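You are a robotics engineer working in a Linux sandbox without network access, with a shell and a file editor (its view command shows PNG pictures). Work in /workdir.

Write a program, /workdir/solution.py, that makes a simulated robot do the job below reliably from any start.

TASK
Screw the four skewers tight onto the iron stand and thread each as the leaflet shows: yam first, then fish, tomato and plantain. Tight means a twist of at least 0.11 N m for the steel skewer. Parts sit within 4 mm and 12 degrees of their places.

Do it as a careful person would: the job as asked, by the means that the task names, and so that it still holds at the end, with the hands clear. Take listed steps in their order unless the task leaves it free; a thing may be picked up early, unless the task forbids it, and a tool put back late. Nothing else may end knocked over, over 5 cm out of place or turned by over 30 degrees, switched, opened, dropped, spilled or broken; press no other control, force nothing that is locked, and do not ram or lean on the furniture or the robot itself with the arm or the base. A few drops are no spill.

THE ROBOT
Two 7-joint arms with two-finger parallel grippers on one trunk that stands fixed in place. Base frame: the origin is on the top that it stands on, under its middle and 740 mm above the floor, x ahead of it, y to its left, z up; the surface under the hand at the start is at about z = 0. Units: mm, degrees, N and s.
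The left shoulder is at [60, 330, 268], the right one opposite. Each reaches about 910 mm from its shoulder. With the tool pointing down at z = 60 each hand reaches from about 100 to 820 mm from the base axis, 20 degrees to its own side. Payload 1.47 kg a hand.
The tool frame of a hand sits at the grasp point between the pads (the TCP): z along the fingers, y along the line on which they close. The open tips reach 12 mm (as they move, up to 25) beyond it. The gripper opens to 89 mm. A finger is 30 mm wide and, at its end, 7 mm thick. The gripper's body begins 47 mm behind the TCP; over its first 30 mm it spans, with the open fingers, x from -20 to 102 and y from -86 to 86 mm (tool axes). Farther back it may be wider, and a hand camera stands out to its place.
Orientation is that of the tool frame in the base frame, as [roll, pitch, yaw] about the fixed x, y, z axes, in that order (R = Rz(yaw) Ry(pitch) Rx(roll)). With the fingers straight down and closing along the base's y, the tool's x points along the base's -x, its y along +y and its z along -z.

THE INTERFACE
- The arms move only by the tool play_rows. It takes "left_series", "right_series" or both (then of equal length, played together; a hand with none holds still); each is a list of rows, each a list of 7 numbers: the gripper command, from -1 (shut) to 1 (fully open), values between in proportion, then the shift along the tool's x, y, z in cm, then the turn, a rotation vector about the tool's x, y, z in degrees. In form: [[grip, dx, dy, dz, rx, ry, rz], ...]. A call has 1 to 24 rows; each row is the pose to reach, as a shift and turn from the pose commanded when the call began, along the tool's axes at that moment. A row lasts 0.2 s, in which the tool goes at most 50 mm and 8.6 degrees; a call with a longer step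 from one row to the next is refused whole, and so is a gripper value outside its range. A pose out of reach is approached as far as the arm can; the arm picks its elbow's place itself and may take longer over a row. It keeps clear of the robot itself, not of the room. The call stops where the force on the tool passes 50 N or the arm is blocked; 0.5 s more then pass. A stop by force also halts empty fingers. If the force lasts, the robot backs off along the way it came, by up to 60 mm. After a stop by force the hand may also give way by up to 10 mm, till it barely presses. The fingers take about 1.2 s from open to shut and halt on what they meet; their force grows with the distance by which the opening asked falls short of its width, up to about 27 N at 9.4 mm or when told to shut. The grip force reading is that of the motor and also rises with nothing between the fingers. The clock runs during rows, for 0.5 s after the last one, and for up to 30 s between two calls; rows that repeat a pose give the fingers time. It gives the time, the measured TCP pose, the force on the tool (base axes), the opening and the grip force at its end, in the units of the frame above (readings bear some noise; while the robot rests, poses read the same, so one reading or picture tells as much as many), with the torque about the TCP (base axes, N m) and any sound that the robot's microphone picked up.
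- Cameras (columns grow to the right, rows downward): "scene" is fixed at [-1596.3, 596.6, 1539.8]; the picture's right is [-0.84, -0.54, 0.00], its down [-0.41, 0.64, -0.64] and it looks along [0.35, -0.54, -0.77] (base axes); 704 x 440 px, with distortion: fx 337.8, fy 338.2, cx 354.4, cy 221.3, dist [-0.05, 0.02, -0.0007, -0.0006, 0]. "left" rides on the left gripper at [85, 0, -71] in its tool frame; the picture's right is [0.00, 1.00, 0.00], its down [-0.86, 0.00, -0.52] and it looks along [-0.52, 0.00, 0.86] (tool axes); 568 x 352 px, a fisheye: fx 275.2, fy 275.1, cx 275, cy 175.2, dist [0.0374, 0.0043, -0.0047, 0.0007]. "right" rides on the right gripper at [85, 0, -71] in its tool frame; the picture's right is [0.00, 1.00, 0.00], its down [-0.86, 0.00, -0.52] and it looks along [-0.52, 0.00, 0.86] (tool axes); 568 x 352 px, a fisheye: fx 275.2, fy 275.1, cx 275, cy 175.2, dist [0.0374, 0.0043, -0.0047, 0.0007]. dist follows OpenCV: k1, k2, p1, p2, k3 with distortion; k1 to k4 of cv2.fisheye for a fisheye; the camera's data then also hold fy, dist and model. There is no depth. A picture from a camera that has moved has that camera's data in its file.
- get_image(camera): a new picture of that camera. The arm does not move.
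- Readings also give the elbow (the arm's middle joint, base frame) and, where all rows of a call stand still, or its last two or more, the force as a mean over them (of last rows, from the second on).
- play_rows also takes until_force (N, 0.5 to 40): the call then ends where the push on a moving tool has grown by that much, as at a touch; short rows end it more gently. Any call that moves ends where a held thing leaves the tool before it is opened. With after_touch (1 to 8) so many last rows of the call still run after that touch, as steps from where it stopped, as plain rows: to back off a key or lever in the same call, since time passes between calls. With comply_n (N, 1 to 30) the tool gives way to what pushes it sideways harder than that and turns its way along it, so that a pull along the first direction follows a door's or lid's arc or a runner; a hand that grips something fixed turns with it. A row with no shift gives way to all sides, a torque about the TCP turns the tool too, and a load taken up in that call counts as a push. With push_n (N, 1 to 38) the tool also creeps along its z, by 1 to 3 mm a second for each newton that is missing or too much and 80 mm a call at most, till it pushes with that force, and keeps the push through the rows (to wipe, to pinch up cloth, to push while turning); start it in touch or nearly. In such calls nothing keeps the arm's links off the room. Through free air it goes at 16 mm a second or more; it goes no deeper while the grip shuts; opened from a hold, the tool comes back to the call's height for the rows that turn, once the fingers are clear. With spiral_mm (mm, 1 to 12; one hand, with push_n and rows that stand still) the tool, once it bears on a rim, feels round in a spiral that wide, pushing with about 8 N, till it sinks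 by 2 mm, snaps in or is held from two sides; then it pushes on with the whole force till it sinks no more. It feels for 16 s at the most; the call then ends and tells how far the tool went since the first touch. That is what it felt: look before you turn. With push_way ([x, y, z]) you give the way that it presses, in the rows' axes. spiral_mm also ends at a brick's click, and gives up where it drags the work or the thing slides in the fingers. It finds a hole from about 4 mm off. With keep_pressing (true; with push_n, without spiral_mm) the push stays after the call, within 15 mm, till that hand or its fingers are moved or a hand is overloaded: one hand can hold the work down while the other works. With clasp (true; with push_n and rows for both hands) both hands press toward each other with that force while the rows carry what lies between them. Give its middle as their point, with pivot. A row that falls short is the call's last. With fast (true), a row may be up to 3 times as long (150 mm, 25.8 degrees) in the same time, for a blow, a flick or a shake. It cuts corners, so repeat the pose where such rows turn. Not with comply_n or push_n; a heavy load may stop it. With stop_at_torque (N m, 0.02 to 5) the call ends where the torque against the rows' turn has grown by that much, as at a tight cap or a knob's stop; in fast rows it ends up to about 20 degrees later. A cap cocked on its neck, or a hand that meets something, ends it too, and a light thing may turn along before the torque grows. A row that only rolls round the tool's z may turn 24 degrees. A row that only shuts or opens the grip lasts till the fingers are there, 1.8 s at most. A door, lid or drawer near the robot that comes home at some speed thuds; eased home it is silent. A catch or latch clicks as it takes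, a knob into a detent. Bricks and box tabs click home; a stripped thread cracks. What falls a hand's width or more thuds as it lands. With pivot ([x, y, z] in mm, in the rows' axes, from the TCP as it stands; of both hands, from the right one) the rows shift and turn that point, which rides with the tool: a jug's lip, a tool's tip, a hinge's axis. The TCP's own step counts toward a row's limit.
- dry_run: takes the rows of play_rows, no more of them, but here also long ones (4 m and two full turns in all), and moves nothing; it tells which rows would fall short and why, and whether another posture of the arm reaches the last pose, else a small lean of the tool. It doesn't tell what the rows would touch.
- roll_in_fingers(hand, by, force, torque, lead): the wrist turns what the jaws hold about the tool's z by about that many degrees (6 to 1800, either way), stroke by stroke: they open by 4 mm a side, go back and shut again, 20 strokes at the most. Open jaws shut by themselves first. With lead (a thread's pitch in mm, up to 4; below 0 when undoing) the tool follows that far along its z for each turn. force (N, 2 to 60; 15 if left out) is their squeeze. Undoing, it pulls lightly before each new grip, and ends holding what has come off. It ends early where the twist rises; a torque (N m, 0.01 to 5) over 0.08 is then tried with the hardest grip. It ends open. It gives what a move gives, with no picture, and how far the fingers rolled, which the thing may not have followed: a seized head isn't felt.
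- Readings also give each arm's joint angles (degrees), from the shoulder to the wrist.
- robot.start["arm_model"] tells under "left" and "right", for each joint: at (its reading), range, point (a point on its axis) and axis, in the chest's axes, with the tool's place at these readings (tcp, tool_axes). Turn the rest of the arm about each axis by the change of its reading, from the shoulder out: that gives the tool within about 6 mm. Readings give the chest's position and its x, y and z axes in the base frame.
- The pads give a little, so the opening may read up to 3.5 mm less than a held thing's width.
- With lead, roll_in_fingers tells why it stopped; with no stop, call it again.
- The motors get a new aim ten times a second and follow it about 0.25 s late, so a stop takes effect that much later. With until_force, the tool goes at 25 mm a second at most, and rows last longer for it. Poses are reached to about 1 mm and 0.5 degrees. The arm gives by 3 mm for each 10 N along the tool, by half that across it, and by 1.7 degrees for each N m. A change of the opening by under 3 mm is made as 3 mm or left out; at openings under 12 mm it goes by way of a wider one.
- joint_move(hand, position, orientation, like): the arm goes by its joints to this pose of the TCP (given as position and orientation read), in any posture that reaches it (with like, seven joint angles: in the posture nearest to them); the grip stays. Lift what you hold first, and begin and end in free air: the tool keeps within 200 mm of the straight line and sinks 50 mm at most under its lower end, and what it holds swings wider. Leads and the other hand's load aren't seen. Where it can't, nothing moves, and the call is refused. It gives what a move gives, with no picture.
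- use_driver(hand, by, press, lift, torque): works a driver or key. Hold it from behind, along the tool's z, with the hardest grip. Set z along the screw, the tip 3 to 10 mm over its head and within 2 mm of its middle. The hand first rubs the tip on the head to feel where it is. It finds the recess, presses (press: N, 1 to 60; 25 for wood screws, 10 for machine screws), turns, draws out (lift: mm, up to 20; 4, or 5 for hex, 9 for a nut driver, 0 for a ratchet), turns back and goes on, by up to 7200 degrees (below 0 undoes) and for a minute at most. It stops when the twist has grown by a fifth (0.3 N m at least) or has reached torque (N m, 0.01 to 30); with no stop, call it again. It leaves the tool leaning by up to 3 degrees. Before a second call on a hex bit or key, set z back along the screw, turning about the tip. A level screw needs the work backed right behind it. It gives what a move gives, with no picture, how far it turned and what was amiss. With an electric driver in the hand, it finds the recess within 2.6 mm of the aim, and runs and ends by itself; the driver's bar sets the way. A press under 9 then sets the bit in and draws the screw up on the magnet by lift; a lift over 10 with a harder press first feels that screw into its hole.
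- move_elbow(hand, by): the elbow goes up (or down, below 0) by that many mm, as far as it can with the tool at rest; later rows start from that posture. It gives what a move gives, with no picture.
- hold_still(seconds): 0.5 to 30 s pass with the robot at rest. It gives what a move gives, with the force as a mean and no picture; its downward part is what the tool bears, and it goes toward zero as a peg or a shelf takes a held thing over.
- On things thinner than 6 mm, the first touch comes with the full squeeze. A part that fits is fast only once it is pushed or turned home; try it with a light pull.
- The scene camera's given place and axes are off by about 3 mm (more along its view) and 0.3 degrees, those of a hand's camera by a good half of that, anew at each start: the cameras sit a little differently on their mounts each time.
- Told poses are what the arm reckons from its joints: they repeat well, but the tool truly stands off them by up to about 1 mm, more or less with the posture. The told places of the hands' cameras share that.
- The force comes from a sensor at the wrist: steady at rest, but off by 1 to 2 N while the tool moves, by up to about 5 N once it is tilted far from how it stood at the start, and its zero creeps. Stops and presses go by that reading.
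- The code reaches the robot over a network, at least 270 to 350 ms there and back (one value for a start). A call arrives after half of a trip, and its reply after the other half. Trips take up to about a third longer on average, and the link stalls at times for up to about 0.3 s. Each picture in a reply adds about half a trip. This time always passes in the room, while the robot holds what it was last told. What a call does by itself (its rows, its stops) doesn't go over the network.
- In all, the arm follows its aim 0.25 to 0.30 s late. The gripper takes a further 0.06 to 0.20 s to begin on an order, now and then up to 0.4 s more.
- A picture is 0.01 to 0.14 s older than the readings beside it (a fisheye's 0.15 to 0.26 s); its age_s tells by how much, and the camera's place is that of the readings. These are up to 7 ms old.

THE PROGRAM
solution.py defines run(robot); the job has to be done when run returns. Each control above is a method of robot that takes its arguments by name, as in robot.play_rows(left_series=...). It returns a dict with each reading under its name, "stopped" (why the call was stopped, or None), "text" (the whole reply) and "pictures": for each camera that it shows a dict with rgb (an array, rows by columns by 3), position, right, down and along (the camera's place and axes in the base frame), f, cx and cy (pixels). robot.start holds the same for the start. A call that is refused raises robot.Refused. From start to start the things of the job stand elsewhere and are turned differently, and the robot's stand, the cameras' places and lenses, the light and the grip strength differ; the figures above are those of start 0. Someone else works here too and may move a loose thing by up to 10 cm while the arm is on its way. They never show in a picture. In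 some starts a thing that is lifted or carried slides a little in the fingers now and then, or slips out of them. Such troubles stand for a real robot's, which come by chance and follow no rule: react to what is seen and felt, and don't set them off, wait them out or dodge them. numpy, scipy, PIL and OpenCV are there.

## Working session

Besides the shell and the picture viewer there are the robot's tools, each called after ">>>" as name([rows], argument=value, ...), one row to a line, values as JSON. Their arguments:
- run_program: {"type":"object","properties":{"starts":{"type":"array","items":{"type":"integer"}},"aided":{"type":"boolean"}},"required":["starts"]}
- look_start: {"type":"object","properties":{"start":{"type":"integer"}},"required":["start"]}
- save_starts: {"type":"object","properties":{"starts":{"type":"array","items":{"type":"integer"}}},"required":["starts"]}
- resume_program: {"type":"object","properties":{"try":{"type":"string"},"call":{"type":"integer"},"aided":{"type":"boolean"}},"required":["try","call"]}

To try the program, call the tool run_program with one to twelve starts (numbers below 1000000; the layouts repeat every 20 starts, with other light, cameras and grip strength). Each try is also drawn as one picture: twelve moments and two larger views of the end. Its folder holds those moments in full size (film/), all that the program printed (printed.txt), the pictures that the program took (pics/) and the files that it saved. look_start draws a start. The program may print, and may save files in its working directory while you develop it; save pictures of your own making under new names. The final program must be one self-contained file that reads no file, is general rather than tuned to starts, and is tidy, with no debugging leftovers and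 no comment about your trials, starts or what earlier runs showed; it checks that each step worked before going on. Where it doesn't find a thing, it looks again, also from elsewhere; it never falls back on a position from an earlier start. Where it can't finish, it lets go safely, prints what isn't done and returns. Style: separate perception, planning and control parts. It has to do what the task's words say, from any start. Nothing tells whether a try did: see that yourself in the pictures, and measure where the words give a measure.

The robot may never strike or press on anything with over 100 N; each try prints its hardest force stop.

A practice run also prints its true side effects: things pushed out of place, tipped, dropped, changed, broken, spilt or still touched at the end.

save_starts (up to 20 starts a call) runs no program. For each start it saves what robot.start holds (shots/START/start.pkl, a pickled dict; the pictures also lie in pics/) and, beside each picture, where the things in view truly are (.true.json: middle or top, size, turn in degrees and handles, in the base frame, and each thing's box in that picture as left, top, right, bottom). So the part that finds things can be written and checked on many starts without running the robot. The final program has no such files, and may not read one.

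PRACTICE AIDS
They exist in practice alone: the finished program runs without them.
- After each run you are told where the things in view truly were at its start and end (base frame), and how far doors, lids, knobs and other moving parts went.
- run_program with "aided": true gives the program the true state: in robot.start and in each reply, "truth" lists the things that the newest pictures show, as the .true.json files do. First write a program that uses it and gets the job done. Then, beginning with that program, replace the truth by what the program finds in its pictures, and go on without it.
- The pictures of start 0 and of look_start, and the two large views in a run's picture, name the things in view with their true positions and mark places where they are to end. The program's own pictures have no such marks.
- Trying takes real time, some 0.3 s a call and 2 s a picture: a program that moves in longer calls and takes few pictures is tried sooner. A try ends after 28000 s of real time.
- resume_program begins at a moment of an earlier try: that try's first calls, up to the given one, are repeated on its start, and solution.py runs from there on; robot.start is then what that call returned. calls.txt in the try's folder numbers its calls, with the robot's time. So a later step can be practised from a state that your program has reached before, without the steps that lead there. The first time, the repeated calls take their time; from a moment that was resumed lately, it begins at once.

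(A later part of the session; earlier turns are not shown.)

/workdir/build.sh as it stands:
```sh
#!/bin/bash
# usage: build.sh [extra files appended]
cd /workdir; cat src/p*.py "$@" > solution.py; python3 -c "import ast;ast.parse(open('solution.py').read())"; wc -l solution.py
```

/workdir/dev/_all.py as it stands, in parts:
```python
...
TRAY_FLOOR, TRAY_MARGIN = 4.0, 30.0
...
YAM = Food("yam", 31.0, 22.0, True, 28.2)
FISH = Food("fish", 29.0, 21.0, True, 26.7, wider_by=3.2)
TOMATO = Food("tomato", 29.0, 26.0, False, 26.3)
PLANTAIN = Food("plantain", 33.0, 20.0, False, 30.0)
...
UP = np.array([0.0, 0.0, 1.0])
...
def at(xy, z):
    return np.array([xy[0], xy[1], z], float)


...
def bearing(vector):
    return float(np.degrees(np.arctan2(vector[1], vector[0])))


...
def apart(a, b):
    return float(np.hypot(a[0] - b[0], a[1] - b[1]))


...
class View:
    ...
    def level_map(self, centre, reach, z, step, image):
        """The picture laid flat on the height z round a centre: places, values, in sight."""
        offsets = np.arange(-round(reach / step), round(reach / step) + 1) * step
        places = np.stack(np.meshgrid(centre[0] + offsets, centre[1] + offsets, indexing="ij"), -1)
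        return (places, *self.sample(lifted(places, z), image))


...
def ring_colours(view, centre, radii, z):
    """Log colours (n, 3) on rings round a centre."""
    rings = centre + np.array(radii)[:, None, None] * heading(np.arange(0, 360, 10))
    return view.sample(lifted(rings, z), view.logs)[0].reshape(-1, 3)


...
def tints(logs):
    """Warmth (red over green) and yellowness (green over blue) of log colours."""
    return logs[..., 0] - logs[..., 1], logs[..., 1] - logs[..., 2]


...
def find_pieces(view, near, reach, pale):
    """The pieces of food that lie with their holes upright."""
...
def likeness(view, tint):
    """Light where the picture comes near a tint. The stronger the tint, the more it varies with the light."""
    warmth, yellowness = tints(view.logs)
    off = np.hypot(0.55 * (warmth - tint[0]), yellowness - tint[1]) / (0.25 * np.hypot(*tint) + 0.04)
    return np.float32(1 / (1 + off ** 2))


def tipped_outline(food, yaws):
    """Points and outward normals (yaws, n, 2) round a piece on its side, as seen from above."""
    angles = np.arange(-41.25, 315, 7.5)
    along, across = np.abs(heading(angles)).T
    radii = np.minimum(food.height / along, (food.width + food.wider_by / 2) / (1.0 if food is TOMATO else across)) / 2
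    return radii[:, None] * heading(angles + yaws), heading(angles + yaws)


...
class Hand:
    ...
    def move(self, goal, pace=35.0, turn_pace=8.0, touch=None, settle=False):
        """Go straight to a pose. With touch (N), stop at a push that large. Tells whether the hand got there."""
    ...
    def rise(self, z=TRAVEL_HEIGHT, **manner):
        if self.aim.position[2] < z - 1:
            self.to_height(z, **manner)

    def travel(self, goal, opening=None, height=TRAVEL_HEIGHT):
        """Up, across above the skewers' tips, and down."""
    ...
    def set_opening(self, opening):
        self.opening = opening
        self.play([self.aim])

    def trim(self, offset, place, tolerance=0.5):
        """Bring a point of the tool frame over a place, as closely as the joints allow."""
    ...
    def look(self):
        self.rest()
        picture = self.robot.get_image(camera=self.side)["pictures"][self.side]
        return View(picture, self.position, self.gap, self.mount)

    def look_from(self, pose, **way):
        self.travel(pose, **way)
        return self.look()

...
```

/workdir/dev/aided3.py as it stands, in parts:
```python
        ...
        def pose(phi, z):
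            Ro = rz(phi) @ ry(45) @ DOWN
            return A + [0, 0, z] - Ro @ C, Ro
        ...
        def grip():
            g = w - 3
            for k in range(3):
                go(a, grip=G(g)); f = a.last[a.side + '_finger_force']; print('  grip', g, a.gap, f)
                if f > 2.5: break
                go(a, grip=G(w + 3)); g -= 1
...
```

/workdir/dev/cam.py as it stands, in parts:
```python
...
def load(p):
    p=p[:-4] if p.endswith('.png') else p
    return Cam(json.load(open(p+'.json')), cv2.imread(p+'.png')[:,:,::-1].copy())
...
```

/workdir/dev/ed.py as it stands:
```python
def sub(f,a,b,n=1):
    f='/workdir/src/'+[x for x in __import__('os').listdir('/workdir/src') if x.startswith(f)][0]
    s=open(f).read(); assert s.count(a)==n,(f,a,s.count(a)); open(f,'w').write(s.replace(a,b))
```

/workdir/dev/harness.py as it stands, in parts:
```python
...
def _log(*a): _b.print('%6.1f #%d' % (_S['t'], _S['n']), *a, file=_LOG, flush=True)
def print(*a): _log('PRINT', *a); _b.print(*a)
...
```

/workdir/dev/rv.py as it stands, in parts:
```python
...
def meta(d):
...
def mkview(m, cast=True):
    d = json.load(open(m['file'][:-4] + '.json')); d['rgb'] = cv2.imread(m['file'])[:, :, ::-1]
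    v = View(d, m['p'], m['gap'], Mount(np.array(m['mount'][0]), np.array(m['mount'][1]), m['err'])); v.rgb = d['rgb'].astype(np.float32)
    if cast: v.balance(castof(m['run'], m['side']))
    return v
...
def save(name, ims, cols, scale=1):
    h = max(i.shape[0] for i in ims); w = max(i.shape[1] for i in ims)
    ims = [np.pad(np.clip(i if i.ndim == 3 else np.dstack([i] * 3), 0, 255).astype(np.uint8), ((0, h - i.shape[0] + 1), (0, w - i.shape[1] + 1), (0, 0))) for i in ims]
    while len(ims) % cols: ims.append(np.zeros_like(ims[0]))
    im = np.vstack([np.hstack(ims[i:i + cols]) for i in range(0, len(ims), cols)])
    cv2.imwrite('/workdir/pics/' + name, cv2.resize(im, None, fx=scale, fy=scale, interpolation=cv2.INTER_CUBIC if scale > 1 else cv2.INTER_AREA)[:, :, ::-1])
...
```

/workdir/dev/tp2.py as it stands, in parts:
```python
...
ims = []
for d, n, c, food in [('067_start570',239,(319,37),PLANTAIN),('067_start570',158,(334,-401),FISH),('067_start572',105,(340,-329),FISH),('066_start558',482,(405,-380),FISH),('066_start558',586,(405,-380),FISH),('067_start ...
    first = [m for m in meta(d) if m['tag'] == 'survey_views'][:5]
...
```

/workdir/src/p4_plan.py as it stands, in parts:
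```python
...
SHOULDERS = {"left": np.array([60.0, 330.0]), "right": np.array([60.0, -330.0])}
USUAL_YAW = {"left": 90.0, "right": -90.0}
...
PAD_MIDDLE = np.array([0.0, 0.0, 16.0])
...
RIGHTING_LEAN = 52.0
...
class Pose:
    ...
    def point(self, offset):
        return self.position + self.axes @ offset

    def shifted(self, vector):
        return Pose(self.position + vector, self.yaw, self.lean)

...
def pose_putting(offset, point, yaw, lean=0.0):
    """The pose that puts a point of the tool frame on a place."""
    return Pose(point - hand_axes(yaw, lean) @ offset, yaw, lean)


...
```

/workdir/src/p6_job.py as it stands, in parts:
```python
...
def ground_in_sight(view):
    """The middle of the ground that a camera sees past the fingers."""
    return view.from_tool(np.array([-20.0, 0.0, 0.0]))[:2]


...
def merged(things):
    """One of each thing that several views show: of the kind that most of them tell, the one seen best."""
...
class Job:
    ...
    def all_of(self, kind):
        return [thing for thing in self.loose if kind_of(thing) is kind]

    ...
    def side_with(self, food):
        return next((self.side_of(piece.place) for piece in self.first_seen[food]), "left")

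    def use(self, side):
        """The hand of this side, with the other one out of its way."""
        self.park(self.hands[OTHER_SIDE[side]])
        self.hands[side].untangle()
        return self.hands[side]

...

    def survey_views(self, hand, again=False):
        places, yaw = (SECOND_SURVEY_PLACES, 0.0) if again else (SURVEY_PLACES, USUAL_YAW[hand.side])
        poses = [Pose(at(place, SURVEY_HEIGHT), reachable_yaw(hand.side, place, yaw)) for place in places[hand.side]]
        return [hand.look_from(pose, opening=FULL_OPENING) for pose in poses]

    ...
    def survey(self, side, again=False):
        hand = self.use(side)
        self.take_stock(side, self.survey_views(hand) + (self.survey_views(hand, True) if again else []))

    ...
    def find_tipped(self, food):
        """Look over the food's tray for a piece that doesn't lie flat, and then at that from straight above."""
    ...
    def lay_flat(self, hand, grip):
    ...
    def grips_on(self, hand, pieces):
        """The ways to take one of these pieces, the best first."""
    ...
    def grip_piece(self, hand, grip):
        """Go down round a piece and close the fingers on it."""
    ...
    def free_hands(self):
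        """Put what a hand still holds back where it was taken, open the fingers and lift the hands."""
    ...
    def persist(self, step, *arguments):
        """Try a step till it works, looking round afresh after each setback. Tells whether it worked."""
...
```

```bash
cd /workdir; for s in 573 574 575 576; do echo == $s; grep -E "TIPPED|HOOK|find_tipped|lay_flat|STOP|Setback|thud|short" runs/068_start$s/log.txt | cut -c1-250 | head -24; done
```

```text
== 573
 690.0 #360 TIPPED yam [([260.0, -27.0, 20.0], 90)]
 905.7 #491 find_tipped (yam) -> yam@[268.2 -18.9]/98 q0.73 tilt 90 true yam  [268.0, -21.0, 20.0] yaw 9 tilt 90
 936.7 #508 lay_flat (left, Grip(yam@[268.2 -18.9]/98 q0.73 tilt 90 98 lean 0 open 45)) -> None true yam  [260.0, 42.0, 15.0] yaw 63 tilt 180
1039.7 #564 TIPPED fish [([421.0, -365.0, 20.0], 90)]
1293.6 #720 find_tipped (fish) -> fish@[ 412.9 -374.4]/111 q0.73 tilt 90 true yam  [396.0, -152.0, 43.0] yaw 98 tilt 180 fish [413.0, -373.0, 20.0] yaw 20 tilt 90
1329.3 #741 lay_flat (right, Grip(fish@[ 412.9 -374.4]/111 q0.73 tilt 90 -69 lean 0 open 43)) -> None true yam  [396.0, -152.0, 43.0] yaw 98 tilt 180 fish [306.0, -377.0, 15.0] yaw 90 tilt 180
1397.1 #783 TIPPED tomato [([423.0, -441.0, 19.0], 90)]
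1600.5 #906 find_tipped (tomato) -> tomato@[ 416.4 -432.7]/130 q0.87 tilt 90 true yam  [396.0, -152.0, 43.0] yaw 98 tilt 180 fish [396.0, -152.0, 65.0] yaw 98 tilt 180 cher [416.0, -432.0, 19.0] yaw -141 tilt 90
1635.0 #926 lay_flat (right, Grip(tomato@[ 416.4 -432.7]/130 q0.87 tilt 90 -50 lean 0 open 43)) -> None true yam  [396.0, -152.0, 43.0] yaw 98 tilt 180 fish [396.0, -152.0, 65.0] yaw 98 tilt 180 cher [336.0, -405.0, 19.0] yaw 70 tilt 134
1781.6 #1015 find_tipped (tomato) -> tomato@[ 335.3 -405.6]/5 q0.85 tilt 40 true yam  [396.0, -152.0, 43.0] yaw 98 tilt 180 fish [396.0, -152.0, 65.0] yaw 98 tilt 180 cher [336.0, -405.0, 19.0] yaw 70 tilt 134
1828.2 #1037 lay_flat (right, Grip(tomato@[ 335.3 -405.6]/5 q0.85 tilt 40 -355 lean 0 open 43)) -> None true yam  [396.0, -152.0, 43.0] yaw 98 tilt 180 fish [396.0, -152.0, 65.0] yaw 98 tilt 180 cher [333.0, -419.0, 19.0] yaw -26 tilt 134
1980.9 #1131 find_tipped (tomato) -> tomato@[ 332.4 -419.2]/90 q0.84 tilt 39 true yam  [396.0, -152.0, 43.0] yaw 98 tilt 180 fish [396.0, -152.0, 65.0] yaw 98 tilt 180 cher [333.0, -419.0, 19.0] yaw -26 tilt 134
2022.7 #1152 lay_flat (right, Grip(tomato@[ 332.4 -419.2]/90 q0.84 tilt 39 -270 lean 0 open 43)) -> None true yam  [396.0, -152.0, 43.0] yaw 98 tilt 180 fish [396.0, -152.0, 65.0] yaw 98 tilt 180 cher [307.0, -367.0, 17.0] yaw 146 tilt 180
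2084.2 #1187 TIPPED plantain []
== 574
 607.9 #308 TIPPED yam [([261.0, 33.0, 20.0], 90)]
 818.4 #438 find_tipped (yam) -> yam@[251.9  21.3]/-3 q0.70 tilt 90 true yam  [251.0, 20.0, 20.0] yaw 89 tilt 90
 851.8 #455 lay_flat (left, Grip(yam@[251.9  21.3]/-3 q0.70 tilt 90 177 lean 0 open 45)) -> None true yam  [261.0, 32.0, 15.0] yaw 54 tilt 180
 943.9 #509 TIPPED fish [([369.0, -382.0, 20.0], 90)]
1184.7 #662 find_tipped (fish) -> fish@[ 355.6 -380.2]/156 q0.47 tilt 90 true yam  [403.0, -154.0, 43.0] yaw 88 tilt 180 fish [355.0, -381.0, 20.0] yaw 62 tilt 90
1221.9 #682 lay_flat (right, Grip(fish@[ 355.6 -380.2]/156 q0.47 tilt 90 -204 lean 0 open 43)) -> None true yam  [403.0, -154.0, 43.0] yaw 88 tilt 180
1283.3 #718 TIPPED tomato []
1444.4 #814 TIPPED plantain []
== 575
 722.4 #392 TIPPED yam [([259.0, -15.0, 20.0], 90)]
 930.6 #525 find_tipped (yam) -> yam@[260.5 -34.9]/60 q0.75 tilt 90 true yam  [261.0, -34.0, 20.0] yaw -32 tilt 90
 962.0 #543 lay_flat (left, Grip(yam@[260.5 -34.9]/60 q0.75 tilt 90 60 lean 0 open 45)) -> None true yam  [261.0, 41.0, 15.0] yaw 72 tilt 180
1066.7 #606 TIPPED fish [([371.0, -371.0, 20.0], 90)]
1185.3 #682 PRINT Setback: the fingers closed on no fish.
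1221.3 #704 PRINT Setback: the fingers met something on their way down to the fish.
1371.0 #802 find_tipped (fish) -> fish@[ 352.8 -365.2]/80 q0.59 tilt 90 true fish [353.0, -364.0, 20.0] yaw -10 tilt 90 yam  [361.0, -153.0, 43.0] yaw 96 tilt 180
1405.7 #823 lay_flat (right, Grip(fish@[ 352.8 -365.2]/80 q0.59 tilt 90 -100 lean 0 open 43)) -> None true fish [299.0, -373.0, 15.0] yaw 89 tilt 180 yam  [361.0, -153.0, 43.0] yaw 96 tilt 180
1475.2 #865 TIPPED tomato []
1654.8 #978 TIPPED plantain []
1827.2 #1089 find_tipped (plantain) -> plantain@[363.7  13.7]/54 q0.37 tilt 90 true fish [362.0, -153.0, 65.0] yaw 94 tilt 180 yam  [362.0, -153.0, 43.0] yaw 95 tilt 180
1859.0 #1107 lay_flat (left, Grip(plantain@[363.7  13.7]/54 q0.37 tilt 90 54 lean 0 open 47)) -> None true fish [362.0, -153.0, 65.0] yaw 94 tilt 180 yam  [362.0, -153.0, 43.0] yaw 95 tilt 180
== 576
 609.1 #311 TIPPED yam [([264.0, 43.0, 20.0], 90)]
 827.8 #449 find_tipped (yam) -> yam@[266.1  35.6]/52 q0.75 tilt 90 true yam  [266.0, 37.0, 20.0] yaw 142 tilt 90
 857.9 #466 lay_flat (left, Grip(yam@[266.1  35.6]/52 q0.75 tilt 90 52 lean 0 open 45)) -> None true yam  [262.0, -13.0, 15.0] yaw 72 tilt 180
 990.4 #539 TIPPED fish [([417.0, -369.0, 20.0], 90)]
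1243.5 #698 find_tipped (fish) -> fish@[ 430.  -369.5]/154 q0.74 tilt 90 true yam  [336.0, -147.0, 43.0] yaw 99 tilt 180 fish [431.0, -370.0, 20.0] yaw 65 tilt 90
1284.7 #721 lay_flat (right, Grip(fish@[ 430.  -369.5]/154 q0.74 tilt 90 -206 lean 0 open 43)) -> None true yam  [336.0, -147.0, 43.0] yaw 99 tilt 180
1348.3 #759 TIPPED tomato []
1514.9 #859 TIPPED plantain [([343.0, 61.0, 20.0], 90)]
1521.4 #863 HOOK the fingers met something on their way down to the plantain
1696.3 #975 PRINT Setback: no loose plantain is in sight.
1793.9 #1039 PRINT Setback: no loose plantain is in sight.
1892.7 #1104 PRINT Setback: no loose plantain is in sight.
1992.1 #1169 PRINT Setback: no loose plantain is in sight.
2091.8 #1234 PRINT Setback: no loose plantain is in sight.
```

```bash
cd /workdir; awk '$1>1600 && $1<1830' runs/068_start573/log.txt | grep -v -E "survey|move_elbow|TEXT" | cut -c1-210 | head -20; echo; awk '$1>1140 && $1<1225' runs/068_start575/log.txt | grep -v -E "move_elbow|TEXT" | cut -c1-210|tail -16;  python3 - <<'EOF'
import sys; sys.path.insert(0,'dev')
from rv import *
ims=[]
for d, n, c, food in [('068_start576',950,(343,61),PLANTAIN),('068_start576',975,(343,61),PLANTAIN),('068_start575',1089,(363,13),PLANTAIN),('067_start570',251,(319,37),PLANTAIN)]:
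    first = [m for m in meta(d) if m['tag'] == 'survey_views'][:5]
    P = merged(p for m in first for v in [mkview(m)] for p in find_pieces(v, ground_in_sight(v), 220, FISH if m['side'] == 'right' else YAM) if (p.place[1] > -120) == (m['side'] == 'left') and p.quality > 1.25)
    tint = np.median([p.tint for p in P if p.food is food], 0)
    m = min([m for m in meta(d) if m['side']=='left'], key=lambda m: abs(m['n']-n))
    v = mkview(m); print(d, m['n'], m['tag'], m['p'], tint, tints(np.median(ring_colours(v, np.array(c), [3., 6.], 30.), 0)))
    L = lambda im: v.level_map(np.array(c), 70, 28., 0.5, im)[1]
    a = L(v.rgb).copy()
    for p in find_tipped(v, food, tint, np.array(c), 60):
        pts = (p.place + tipped_outline(food, np.array([p.yaw]))[0] - c) / 0.5 + 140
        cv2.polylines(a, [pts[:, ::-1].astype(np.int32)], True, (0, 0, 255), 1); cv2.putText(a, '%.0f' % (100 * p.quality), tuple(pts[0, ::-1].astype(int)), 0, 0.5, (0, 0, 255))
    ims += [a, 255 * L(likeness(v, tint))]
for d, n, c in [('068_start573',906,(416,-432)),('068_start573',1015,(336,-405)),('068_start573',1131,(333,-419)),('068_start575',678,(353,-364))]:
    m = [m for m in meta(d) if m['side']=='right' and abs(m['n']-n)<12 and m['tag'] in ('find_tipped','confirm')]
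    m = min(m, key=lambda m: apart(m['p'], c)); v = mkview(m)
    ims += [v.level_map(np.array(c), 70, 28., 0.5, v.rgb)[1]]
save('a.png', ims, 4)
EOF
```

```text
1600.5 #906 PRINT A piece of tomato has tipped over; laying it flat again.
1600.5 #906 find_tipped (tomato) -> tomato@[ 416.4 -432.7]/130 q0.87 tilt 90 true yam  [396.0, -152.0, 43.0] yaw 98 tilt 180 fish [396.0, -152.0, 65.0] yaw 98 tilt 180 cher [416.0, -432.0, 19.0] yaw -141 tilt 9
1612.9 #913 step 26.3 gap 27.3 sq 5.7
1612.9 #913 grip_piece (right, Grip(tomato@[ 416.4 -432.7]/130 q0.87 tilt 90 -50 lean 0 open 43)) -> None pos [ 416.4 -432.6   30.3] F [-0.3 -0.4  0.2] gap 27.3 sq 5.7 q [  -4    6  -11  149    3   26 -149]
1625.6 #919 set_down (right, Pose([ 348.3 -399.7   31.9] -90 52)) -> None pos [ 346.3 -399.9  192.1] F [ 0.9 -0.5 -1.9] gap 41.2 sq 0.0 q [ -14   -6  -28  137   34   88 -145]
1635.0 #926 lay_flat (right, Grip(tomato@[ 416.4 -432.7]/130 q0.87 tilt 90 -50 lean 0 open 43)) -> None true yam  [396.0, -152.0, 43.0] yaw 98 tilt 180 fish [396.0, -152.0, 65.0] yaw 98 tilt 180 cher [336.0, -4
1693.2 #960 PRINT A part is no longer where it was seen; looking for it again.
1704.4 #967 confirm (right, tomato@[ 477.5 -197.6]/0 q1.54 floor 0.0) -> False 
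1781.6 #1015 PRINT A piece of tomato has tipped over; laying it flat again.
1781.6 #1015 find_tipped (tomato) -> tomato@[ 335.3 -405.6]/5 q0.85 tilt 40 true yam  [396.0, -152.0, 43.0] yaw 98 tilt 180 fish [396.0, -152.0, 65.0] yaw 98 tilt 180 cher [336.0, -405.0, 19.0] yaw 70 tilt 134
1800.8 #1023 step 26.3 gap 27.5 sq 4.9
1800.8 #1023 grip_piece (right, Grip(tomato@[ 335.3 -405.6]/5 q0.85 tilt 40 -355 lean 0 open 43)) -> None pos [ 334.8 -406.    31. ] F [0.2 0.2 0.9] gap 27.5 sq 4.9 q [-69 -15  61 165  31  26 138]
1819.1 #1030 set_down (right, Pose([ 335.3 -415.8   34.3] -90 40)) -> None pos [ 333.4 -416.5  192.7] F [ 0.4  0.1 -1.1] gap 41.2 sq 0.1 q [  36  -46  -70  142   -6   74 -106]
1828.2 #1037 lay_flat (right, Grip(tomato@[ 335.3 -405.6]/5 q0.85 tilt 40 -355 lean 0 open 43)) -> None true yam  [396.0, -152.0, 43.0] yaw 98 tilt 180 fish [396.0, -152.0, 65.0] yaw 98 tilt 180 cher [333.0, -4

1160.2 #664 lower_over_tip (right, fish, [-0.9 -0.   5.8], 97.00) -> True pos [ 368.2 -230.7   96.4] F [ 0.   0.6 -0.2] gap 31.7 sq 2.9 q [-11 -17  31 157  14  39   3]
1165.2 #668 shows_on_skewer (fish, [ 367.  -230.7], 75.00) -> 0.99 
1165.2 #668 sits_on_skewer (right, 3, fish) -> True 
1167.1 #670 sight_spin (right, 3) -> 5.25 true yam  5 fish 5
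1171.4 #673 confirm (right, fish@[ 248.3 -361.6]/0 q1.60) -> True 
1178.3 #677 step 29.9 gap 30.4 sq 0.0
1179.9 #678 step 26.7 gap 26.2 sq 0.2
1181.2 #679 step 33.0 gap 33.3 sq 0.1
1182.6 #680 step 25.9 gap 26.2 sq 0.1
1183.8 #681 step 33.0 gap 33.3 sq 0.0
1185.3 #682 step 25.2 gap 25.3 sq 0.0
1185.3 #682 PRINT Setback: the fingers closed on no fish.
1199.6 #692 survey (right) -> None 9: (fish@[ 312.1 -361.9]/0 q1.56, plantain@[320.7  91.8]/0 q1.94, plantain@[320.8 149.9]/0 q1.87, plantain@[322.1  34. ]/0 q1.82, plantain@[338.9 -33.2]/0 q1.95, tomato@[ 247.
1208.9 #697 survey (left) -> None 9: (fish@[ 312.1 -361.9]/0 q1.56, plantain@[320.8 149.9]/0 q1.87, plantain@[321.   91.4]/0 q1.94, plantain@[322.3  33.9]/0 q1.83, plantain@[339.1 -32.9]/0 q1.95, tomato@[ 247.4
1216.4 #701 confirm (right, fish@[ 312.4 -361.4]/0 q1.64) -> True 
1221.3 #704 PRINT Setback: the fingers met something on their way down to the fish.
068_start576 941 survey_views [360.   60.1 240.6] [0.32 0.94] (0.30499744, 1.3154387)
068_start576 975 find_tipped [341.1 117.3 160.6] [0.32 0.94] (0.38345766, 1.380271)
068_start575 1089 find_tipped [366.6  68.5 160.1] [0.26 0.79] (0.3810358, 1.218291)
067_start570 251 survey_views [359.5  59.8 239.7] [0.33 0.98] (0.3589716, 1.4799259)
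```

View /workdir/pics/a.png

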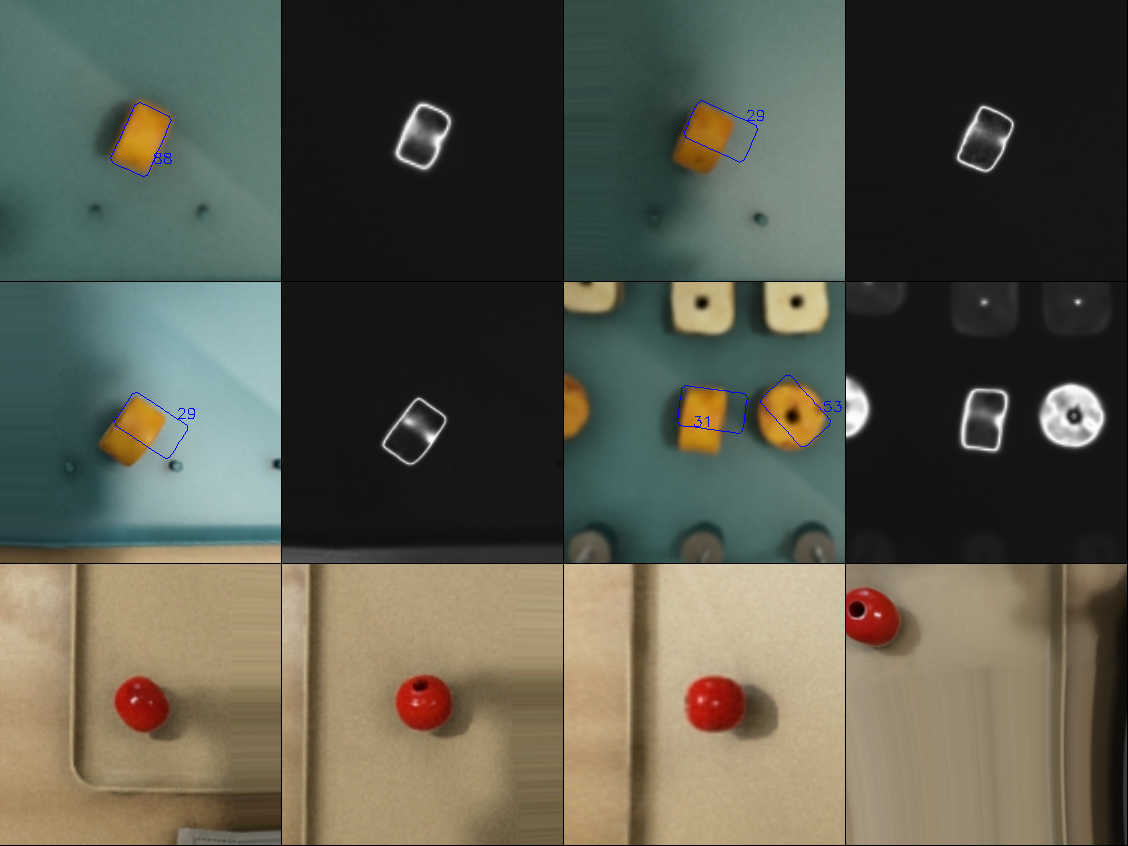

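```bash
cd /workdir; cat > /tmp/e.py <<'EOF'
from ed import sub
sub('p3', '''def likeness(view, tint):
    """Light where the picture comes near a tint. The stronger the tint, the more it varies with the light."""
    warmth, yellowness = tints(view.logs)
    off = np.hypot(0.55 * (warmth - tint[0]), yellowness - tint[1]) / (0.25 * np.hypot(*tint) + 0.04)
    return np.float32(1 / (1 + off ** 2))
''', '''def likeness(view, food, tint):
    """Light where the picture comes near a food's tint. The sides of the bright foods are more vivid still."""
    offs = np.stack(tints(view.logs), -1) - tint
    offs = np.minimum(offs, 0.0) if food in (TOMATO, PLANTAIN) else offs
    off = np.linalg.norm(offs * (0.55, 1.0), axis=-1) / (0.25 * np.hypot(*tint) + 0.04)
    return np.float32(1 / (1 + off ** 2))
''')
sub('p3', 'likeness(view, tint), TRAY', 'likeness(view, food, tint), TRAY')
sub('p4', 'RIGHTING_LEAN = 52.0\n', 'RIGHTING_LEAN, RIGHTING_HOLD = 52.0, np.array([-7.0, 0.0, 18.0])\n')
sub('p4', '''    """The pads round a piece, with their lowest corner just over its floor."""
''', '''    """The pads round a piece, with their lowest corner just over its floor; a tipped one is held near that corner."""
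    if piece.tilt:
        return pose_putting(RIGHTING_HOLD, at(piece.place, piece.floor + piece.food.width / 2), yaw, lean)
''')
sub('p4', '''    lean, middle = min(grip.pose.lean + grip.thing.tilt, RIGHTING_LEAN), np.mean(places, 0)
''', '''    food, lean = grip.thing.food, min(grip.pose.lean + grip.thing.tilt, RIGHTING_LEAN)
    height = TRAY_FLOOR + food.width / 2 + (0.0 if food is TOMATO else 2.5)
''')
sub('p4', '''apart(pose.point(PAD_MIDDLE), middle) / 30

    return max((pose_putting(PAD_MIDDLE, at(place, TRAY_FLOOR + 18.0), share * USUAL_YAW[side], lean)''', '''apart(pose.position, np.mean(places, 0)) / 30

    return max((pose_putting(RIGHTING_HOLD, at(place, height), share * USUAL_YAW[side], lean)''')
sub('p6', '''        hand.trim(PAD_MIDDLE, piece.place, 1.0)''', '''        hand.trim(PAD_MIDDLE, grip.pose.point(PAD_MIDDLE), 1.0)''')
sub('p3', '''np.arcsin(min(2 * apart(hole, piece.place) / food.height, 1.0))''', '''np.arcsin(min(apart(hole, piece.place) / HOLE_DEPTH, 1.0))'''.replace('HOLE_DEPTH', '11.7'))
EOF
cd dev; PYTHONPATH=. python3 /tmp/e.py; cd ..; sed -i 's/likeness(v, tint)/likeness(v, food, tint)/' dev/tp2.py; python3 dev/tp1.py '067_start57*' '068*' | cut -c1-330; python3 - <<'EOF'
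import json,glob
for f in sorted(glob.glob('shots/*/*scene*.true.json')+glob.glob('shots/*/pics/*scene*.true.json'))[:200:50]:
    T=json.load(open(f)); T=T if isinstance(T,list) else T.get('things',T)
    print(f,[ (t['name'],t.get('centre'),t.get('size'),t.get('yaw')) for t in T if any(k in t['name'] for k in ('leaf','tray','cloth','towel'))])
EOF
```

```text
570 fish 90 57#158:43(3.5 -2 t90)F24F20F19F24F18 65#131:68(3.4 -2 t90) 48 51F29F28F29F25F20F22 44F28F22F21F16F27F19 47F18F18 50F37F41F29F24 63F29F22F22F20 77 38 -F33F34F30F22F24F25 47 54F28F33F37F34F26F26F28F23F18
570 tomato 90 56#144:92(0.5 1 t90) 92 91 92 86 90 88 87 58 80 75
570 plantain 90 41#239:- 49#251:95(1.8 -1 t90) 96 96 44 44 46 83 88
571 tomato 46 63#99:92(0.6 -77 t45) 93 86 92 91 91 63 91 90 58 57 78
571 fish 90 - 60 72F38F33F21 69F19 73F28F39F25F27F19 74F32F23 67 78 73F22F22 61 68F36F27F30F21 68
571 yam 90 59F20F27F28F25 42F29F26 65F28 43F32F28F28F27 68F24F29F26 74F30 72F24F23 55F39 35F26
572 fish 90 35#105:60(1.5 4 t90)F35 63#117:57(1.6 4 t90)F40 46F35 64F29 54 56F19 21 45F29F28 61 46 42F33F24F33 48
572 fish 90 28#125:69(1.2 4 t90)F29 47#105:71(1.0 2 t90)F35 41F29F28 79 65F19 68F35 75F40 54 54 53F33F24F33 65 71
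572 plantain 90 59#218:83(0.2 4 t90) 39 45 58 74 - 45F34 38 36 36
573 yam 90 27#483:73(2.1 -1 t90)F26F22 60#457:-F27F30F22F23 73F24 75F25 73F22 69F27F24 71F24F27 84F31F27F26F22F24F28F22 82F31F30F32F30F25F26F26F25 37F24F29F26F27F22 54F25F27F28F28
573 fish 90 27#712:73(1.5 1 t90)F34F27F23 76F26 74F27F36F22F16 75F48F22F33F29F27F22 75F26F29F39F20 67F19F27F26F19 67F29F28F22 70F35F26 70F33F26 52F32F32F30 53F35F32F31 54F32F30F36F25F32F22 63F34 59F32
573 tomato 90 91
573 tomato 90 28#906:92(0.9 2 t90) 90 91 89 89 79 84 71 70
573 tomato 134 28#1015:94(0.7 25 t45) 92 92 92 92 93 92 92 92 91 91 90 87 86 86 62 60 74 74 57
573 tomato 134 28#1127:94(0.6 26 t45) 92 92 92 92 92 92 92 92 90 91 91 92 90 89 90 89 88 85 87 85
574 yam 90 26#430:75(2.3 -1 t90)F27F29F29F31 46#397:32(2.7 2 t90)F24F27 47#427:32(2.2 -2 t90)F24 71F30F26F27F26 76F28F26F28 -F25F23F23 -F28F31F26F26 -F28F28F25F23 -F26F28F27F22 78F26F29F21 79F26F28 75F26F20 51F28F24F29 47F26 47F23F28F25 69F23F21F15
574 fish 90 28#654:47(0.9 4 t90)F32F33 39#662:-F36 40F40F24F27F33 39F28F32F29 42 22F30 52 51 45 46 52 51 33F46F32F27 32F48F32F25 31F45F31F28
575 yam 90 25#517:53(0.8 1 t90)F17F26F24F23 - 59F26 65F25 62F26 74F29F32F27 74F29F23 32F25F26 34F25F25 30F25 29
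575 fish 90 28#794:58(1.2 2 t90)F34F21F21 65#688:52(1.3 -54 t90)F30F30F20 55F28F29F21 56F30F30F22 54F29F30F22 54F29F31F22 - 58F21 60F21F19 53 55 64 64 39F36F27F23 42F36F27F25 42F38F27F23 39F38F26F24 44F37F29F23 59 59
576 yam 90 26#408:50(0.8 11 t90) 26#438:62(0.4 1 t90) 33#441:75(1.4 -0 t90)F25F25 -F25F21 -F26F21 -F27F20 -F26F24 -F27F23F27F24F20F21F33F20 61F23F29F26 63F24F29F23F27F25F26 64F22 65F22F19 64F26F21 64F24 66F28 65F25F25 56F22F29F23F30F20
576 fish 90 25#690:74(1.1 -1 t90)F30 -F29 70F26F28 69F24F31 71F25F22F29 58F22 62F22 56F36F29F23 61F36F29F25 60F33F30F24 59 61
576 plantain 90 19#990:61(0.9 -2 t90) 19#869:61(1.2 -3 t90) 19#1154:59(1.0 -4 t90) 20#929:57(1.1 -1 t90) 20#1119:59(1.3 -3 t90) 20#959:61(1.5 -4 t90) 20#1059:61(1.4 -5 t90) 20#1184:61(1.4 -5 t90) 20#1054:64(1.0 -4 t90) 20#1219:60(1.2 -3 t90) 20#1124:56(1.3 -1 t90) 20#1089:57(1.0 -1 t90) 20#1024:60(1.0 -3 t90) 20#1188:61(1.1 -3 t
shots/0/pics/000_scene.true.json []
shots/1047/pics/000_scene.true.json []
shots/1097/pics/000_scene.true.json []
shots/1146/pics/000_scene.true.json []
```

```bash
cd /workdir; cat > /tmp/e.py <<'EOF'
from ed import sub
sub('p3', '''            piece.yaw = bearing(piece.place - hole)
            piece.tilt = float(np.degrees(np.arcsin(min(apart(hole, piece.place) / 11.7, 1.0))))
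''', '''            sine = min(apart(hole, piece.place) / (food.height / 2 - 1.3), 1.0)
            piece.yaw, piece.tilt = bearing(piece.place - hole), float(np.degrees(np.arcsin(sine)))
''')
EOF
cd dev; PYTHONPATH=. python3 /tmp/e.py; cd ..; cat > dev/tip3.py <<'EOF'
def _near(place, food): return [t for t in _S['truth'] if apart(t['centre'], place) < 45 and t['name'][:3] == {TOMATO: 'che'}.get(food, food.name[:3]) and 20 < (t.get('tilt') or 0) < 160]
def _work(job):
    job.persist(job.first_look)
    rng = np.random.default_rng(int(job.stands['left'].centre[0] * 1000) % 1000)
    job.stacks = [[] for _ in range(4)]; job.stacks[0] = None
    for food, lean in ((TOMATO, 44), (TOMATO, 74), (TOMATO, 74), (PLANTAIN, 74), (FISH, 66)):
      try:
        hand = job.use(job.side_with(food)); side = hand.side
        P = sorted(job.all_of(food), key=lambda p: -apart(p.place, SHOULDERS[side]))
        piece = P[rng.integers(2)]
        g = min([g for g in job.grips_on(hand, [piece]) if not g.pose.lean], key=lambda g: abs(g.pose.yaw - USUAL_YAW[side]))
        hand.travel(g.pose.shifted(64.0 * UP), opening=g.opening)
        job.grip_piece(hand, g)
        yaw = USUAL_YAW[side]
        hand.travel(pose_putting(PAD_MIDDLE, at(piece.place, 70), yaw, lean), height=130)
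        hand.move(pose_putting(PAD_MIDDLE, at(piece.place, 23 if lean < 60 else 46), yaw, lean), pace=5, touch=3)
        hand.set_opening(hand.gap + 14); del job.taken_at[side]
        hand.rise(160); hand.move(Pose(at(piece.place, 160), yaw)); hand.look()
        T = _near(piece.place, food); _log('TIPPED', food.name, [(t['centre'], t['tilt']) for t in T])
        job.survey(side)
        for k in range(3):
            if not T: break
            p = job.find_tipped(food); job.loose.append(p)
            G = job.grips_on(hand, [p])
            if not G: _log('HOOK no grip'); break
            hand.travel(G[0].pose.shifted(64.0 * UP), opening=G[0].opening)
            job.lay_flat(hand, G[0])
            hand.look_from(Pose(at(p.place, 160), yaw)); T = _near(p.place, food); _log('AFTER', [(t['centre'], t['tilt']) for t in T], len(job.all_of(food)))
      except Setback as s: _log('HOOK', s); job.free_hands(); job.survey(side)
Job.work = _work
EOF
./build.sh dev/harness.py dev/tip3.py
```

```text
1979 solution.py
```

>>> run_program(starts=[577,578], aided=true)

```text
start 577: the program ran to its end; ended at 379 s after 218 calls; force stops 1, the hardest at 57 N; side effects: none; picture: runs/069_start577/film.png
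truly, at the start (base frame, mm): iron skewer stand middle [349.0, -187.0, 13.0], turned 4.0 degrees; yam chunk middle [251.0, 153.0, 15.0], turned -88.0 degrees; fish chunk middle [243.0, -364.0, 15.0], turned -90.0 degrees; cherry tomato middle [243.0, -430.0, 17.0], turned -90.0 degrees; plantain chunk middle [315.0, 155.0, 14.0], turned -88.0 degrees; yam chunk middle [253.0, 95.0, 15.0], turned -88.0 degrees; fish chunk middle [301.0, -364.0, 15.0], turned -90.0 degrees; cherry tomato middle [301.0, -430.0, 17.0], turned -90.0 degrees; plantain chunk middle [317.0, 97.0, 14.0], turned -88.0 degrees; yam chunk middle [256.0, 37.0, 15.0], turned -88.0 degrees; fish chunk middle [359.0, -364.0, 15.0], turned -90.0 degrees; cherry tomato middle [359.0, -430.0, 17.0], turned -90.0 degrees; plantain chunk middle [329.0, 39.0, 14.0], turned -33.0 degrees; yam chunk middle [258.0, -21.0, 15.0], turned -88.0 degrees; fish chunk middle [417.0, -363.0, 15.0], turned -90.0 degrees; cherry tomato middle [417.0, -429.0, 17.0], turned -90.0 degrees
truly, at the end (base frame, mm): iron skewer stand middle [349.0, -187.0, 13.0], turned 4.0 degrees; yam chunk middle [251.0, 153.0, 15.0], turned -88.0 degrees; fish chunk middle [243.0, -364.0, 15.0], turned -90.0 degrees; cherry tomato middle [243.0, -430.0, 17.0], turned -90.0 degrees; plantain chunk middle [315.0, 155.0, 14.0], turned -88.0 degrees; yam chunk middle [253.0, 95.0, 15.0], turned -88.0 degrees; fish chunk middle [301.0, -364.0, 15.0], turned -90.0 degrees; cherry tomato middle [301.0, -430.0, 17.0], turned -90.0 degrees; plantain chunk middle [317.0, 97.0, 14.0], turned -88.0 degrees; yam chunk middle [256.0, 37.0, 15.0], turned -88.0 degrees; fish chunk middle [359.0, -364.0, 15.0], turned -90.0 degrees; cherry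 tomato middle [376.0, -407.0, 19.0], turned -1.0 degrees; plantain chunk middle [329.0, 39.0, 14.0], turned -33.0 degrees; yam chunk middle [258.0, -21.0, 15.0], turned -88.0 degrees; fish chunk middle [412.0, -381.0, 15.0], turned 90.0 degrees; cherry tomato middle [419.0, -412.0, 17.0], turned -87.0 degrees
A piece of tomato has tipped over; laying it flat again.
A piece of fish has tipped over; laying it flat again.
Not done: skewer 1 is not tight; skewer 1 lacks yam, fish, tomato, plantain; skewer 2 is not tight; skewer 2 lacks yam, fish, tomato, plantain; skewer 3 is not tight; skewer 3 lacks yam, fish, tomato, plantain; skewer 4 is not on the stand and bears no food.

start 578: the program ran to its end; ended at 400 s after 244 calls; force stops 1, the hardest at 81 N; side effects: none; picture: runs/069_start578/film.png
truly, at the start (base frame, mm): iron skewer stand middle [316.0, -180.0, 13.0], turned -92.0 degrees; yam chunk middle [259.0, 152.0, 15.0], turned -90.0 degrees; fish chunk middle [248.0, -362.0, 15.0], turned -90.0 degrees; cherry tomato middle [248.0, -428.0, 17.0], turned -90.0 degrees; plantain chunk middle [323.0, 152.0, 14.0], turned -90.0 degrees; yam chunk middle [259.0, 94.0, 15.0], turned -90.0 degrees; fish chunk middle [306.0, -362.0, 15.0], turned -90.0 degrees; cherry tomato middle [306.0, -428.0, 17.0], turned -90.0 degrees; plantain chunk middle [323.0, 94.0, 14.0], turned -90.0 degrees; yam chunk middle [259.0, 36.0, 15.0], turned -90.0 degrees; fish chunk middle [364.0, -362.0, 15.0], turned -90.0 degrees; cherry tomato middle [364.0, -428.0, 17.0], turned -90.0 degrees; plantain chunk middle [323.0, 36.0, 14.0], turned -90.0 degrees; yam chunk middle [259.0, -22.0, 15.0], turned -90.0 degrees; fish chunk middle [422.0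, -362.0, 15.0], turned -90.0 degrees; cherry tomato middle [422.0, -428.0, 17.0], turned -90.0 degrees
truly, at the end (base frame, mm): iron skewer stand middle [316.0, -180.0, 13.0], turned -92.0 degrees; yam chunk middle [259.0, 152.0, 15.0], turned -90.0 degrees; fish chunk middle [248.0, -362.0, 15.0], turned -90.0 degrees; cherry tomato middle [248.0, -428.0, 17.0], turned -90.0 degrees; plantain chunk middle [323.0, 152.0, 14.0], turned -90.0 degrees; yam chunk middle [259.0, 94.0, 15.0], turned -90.0 degrees; fish chunk middle [306.0, -362.0, 15.0], turned -90.0 degrees; cherry tomato middle [306.0, -428.0, 17.0], turned -90.0 degrees; plantain chunk middle [323.0, 94.0, 14.0], turned -90.0 degrees; yam chunk middle [259.0, 36.0, 15.0], turned -90.0 degrees; fish chunk middle [364.0, -362.0, 15.0], turned -90.0 degrees; cherry tomato middle [344.0, -416.0, 19.0], turned 6.0 degrees; plantain chunk middle [323.0, 36.0, 14.0], turned -90.0 degrees; yam chunk middle [259.0, -22.0, 15.0], turned -90.0 degrees; fish chunk middle [422.0, -362.0, 15.0], turned -90.0 degrees; cherry tomato middle [406.0, -414.0, 17.0], turned 37.0 degrees
A piece of tomato has tipped over; laying it flat again.
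A piece of tomato has tipped over; laying it flat again.
A piece of tomato has tipped over; laying it flat again.
Stopped: the left hand stands off its pose.
Not done: skewer 1 is not tight; skewer 1 lacks yam, fish, tomato, plantain; skewer 2 is not tight; skewer 2 lacks yam, fish, tomato, plantain; skewer 3 is not tight; skewer 3 lacks yam, fish, tomato, plantain; skewer 4 is not on the stand and bears no food.
```

```bash
cd /workdir; for s in 577 578; do echo == $s; grep -E "TIPPED|HOOK|find_tipped|AFTER|STOP|Setback|thud|short|set_down|grip_piece" runs/069_start$s/log.txt | cut -c1-210 | head -30; done
```

```text
== 577
  74.5 #38 grip_piece (right, Grip(tomato@[ 416.3 -429.3]/0 q1.98 -90 lean 0 open 43)) -> None pos [ 416.5 -428.9   31.4] F [-0.3 -0.2  0.2] gap 28.5 sq 3.9 q [  19    6  -33  150    8   26 -112]
  89.9 #47 TIPPED tomato []
 110.4 #59 grip_piece (right, Grip(tomato@[ 358.5 -429.8]/0 q1.99 -90 lean 0 open 43)) -> None pos [ 358.8 -430.1   31.2] F [-0.4 -0.1  0.3] gap 28.5 sq 4.2 q [  18   -4  -38  161   -7   23 -104]
 125.9 #68 TIPPED tomato [([358.0, -431.0, 19.0], 90)]
 162.4 #92 find_tipped (tomato) -> tomato@[ 357.9 -432. ]/113 q0.91 tilt 90 true cher [358.0, -431.0, 19.0] yaw 1 tilt 90
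 170.7 #97 HOOK the fingers met something on their way down to the tomato
 193.0 #111 HOOK the fingers met something on their way down to the tomato
 222.9 #127 grip_piece (left, Grip(plantain@[321.1 -19. ]/0 q1.94 60 lean 0 open 47)) -> None pos [321.1 -19.9  32. ] F [-0.3 -0.1 -0.2] gap 31.2 sq 5.0 q [ 20  17  32 136 -18  31 -53]
 228.9 #130 STOP stopped in row 3 (left hand): the force on the tool passed its limit at 57 N (the readings are from after the stop); the
 228.9 #130 HOOK the left hand stopped in row 3 (left hand): the force on the tool passed its limit at 57 N (the readings are from after the stop); the commanded pose is now the measured one
 244.3 #136 set_down (left, Pose([321.1 -19.   31. ] 60 0)) -> None pos [322.  -17.7 192.3] F [ 0.2 -0.1 -0.6] gap 44.8 sq 0.1 q [  0  -7  51 128   8  56 -73]
 267.7 #148 grip_piece (right, Grip(fish@[ 416.2 -363.2]/0 q1.65 -90 lean 0 open 43)) -> None pos [ 415.9 -363.5   31. ] F [-0.4 -0.2  0.7] gap 28.5 sq 4.6 q [  4   3  -9 152   1  25 -96]
 283.3 #157 TIPPED fish [([413.0, -370.0, 20.0], 90)]
 329.2 #189 find_tipped (fish) -> fish@[ 411.8 -371.8]/84 q0.87 tilt 90 true cher [376.0, -407.0, 19.0] yaw -1 tilt 90 fish [413.0, -370.0, 20.0] yaw -5 tilt 90
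 343.4 #196 grip_piece (right, Grip(fish@[ 411.8 -371.8]/84 q0.87 tilt 90 -96 lean 0 open 43)) -> None pos [ 412.4 -365.3   36.2] F [-1.1 -0.5  1. ] gap 28.5 sq 3.7 q [  7   2 -13 153   1  25 -90]
 355.7 #202 set_down (right, Pose([ 411.8 -381.7   37.6] -90 52)) -> None pos [ 411.  -381.8  191.9] F [1.2 0.1 2.2] gap 42.2 sq 0.1 q [   5    2  -40  130   41   86 -142]
 370.1 #212 AFTER [] 4
== 578
 115.8 #67 grip_piece (right, Grip(tomato@[ 362.4 -428.8]/0 q1.85 -90 lean 0 open 43)) -> None pos [ 362.  -428.8   31. ] F [-0.2  0.2  0.6] gap 28.4 sq 4.8 q [  22   -4  -42  160   -6   23 -104]
 130.4 #76 TIPPED tomato []
 150.9 #88 grip_piece (right, Grip(tomato@[ 420.4 -428.6]/0 q1.81 -90 lean 0 open 43)) -> None pos [ 420.2 -428.6   31.6] F [-0.2 -0.1  0.3] gap 28.0 sq 6.8 q [  13    6  -27  149    7   26 -110]
 167.2 #97 TIPPED tomato [([407.0, -423.0, 19.0], 90)]
 201.9 #121 find_tipped (tomato) -> tomato@[ 406.3 -422.4]/83 q0.87 tilt 90 true cher [407.0, -423.0, 19.0] yaw -1 tilt 90
 213.8 #128 grip_piece (right, Grip(tomato@[ 406.3 -422.4]/83 q0.87 tilt 90 -97 lean 0 open 38)) -> None pos [ 407.  -415.4   40.4] F [0.  0.2 0.6] gap 28.4 sq 8.4 q [ 19   2 -32 152   2  26 -98]
 226.0 #134 set_down (right, Pose([ 406.3 -432.3   35.1] -90 52)) -> None pos [ 406.2 -432.5  192.9] F [-0.7 -1.1 -0.3] gap 41.2 sq 0.1 q [  20   14  -64  122   44   97 -152]
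 241.0 #144 AFTER [([407.0, -417.0, 19.0], 134)] 3
 267.4 #162 find_tipped (tomato) -> tomato@[ 405.5 -416.4]/-95 q0.89 tilt 45 true cher [407.0, -417.0, 19.0] yaw 25 tilt 134
 279.2 #169 grip_piece (right, Grip(tomato@[ 405.5 -416.4]/-95 q0.89 tilt 45 -95 lean 0 open 38)) -> None pos [ 405.8 -409.7   40.5] F [-0.3 -0.4  0.6] gap 28.0 sq 6.5 q [ 22   1 -35 153   2  26 -99]
 292.3 #175 set_down (right, Pose([ 405.5 -424.2   36.2] -90 45)) -> None pos [ 405.1 -424.3  191.8] F [-0.9 -1.3 -0.5] gap 41.6 sq 0.1 q [  34    3  -72  127   36   86 -143]
 306.4 #185 AFTER [] 4
 316.7 #191 grip_piece (right, Grip(tomato@[ 354.8 -413.2]/0 q1.88 -90 lean 0 open 43)) -> None pos [ 354.3 -413.2   31. ] F [ 0.  -0.3  0.6] gap 28.0 sq 6.9 q [ 18  -6 -37 162  -9  23 -99]
 331.4 #200 TIPPED tomato [([344.0, -416.0, 19.0], 90)]
 365.0 #224 find_tipped (tomato) -> tomato@[ 342.5 -416.5]/94 q0.89 tilt 90 true cher [344.0, -416.0, 19.0] yaw 6 tilt 90 cher [406.0, -414.0, 17.0] yaw 37 tilt 180
 365.0 #224 HOOK no grip
 378.6 #231 grip_piece (left, Grip(plantain@[322.4 -22.2]/0 q1.96 60 lean 0 open 47)) -> None pos [323.3 -21.6  29.6] F [ 0.   0.7 -0.5] gap 31.6 sq 3.6 q [ 12  20  40 134 -25  32 -49]
 384.1 #234 STOP stopped in row 3 (left hand): the force on the tool passed its limit at 81 N (the readings are from after the stop); the
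 384.1 #234 HOOK the left hand stopped in row 3 (left hand): the force on the tool passed its limit at 81 N (the readings are from after the stop); the commanded pose is now the measured one
```

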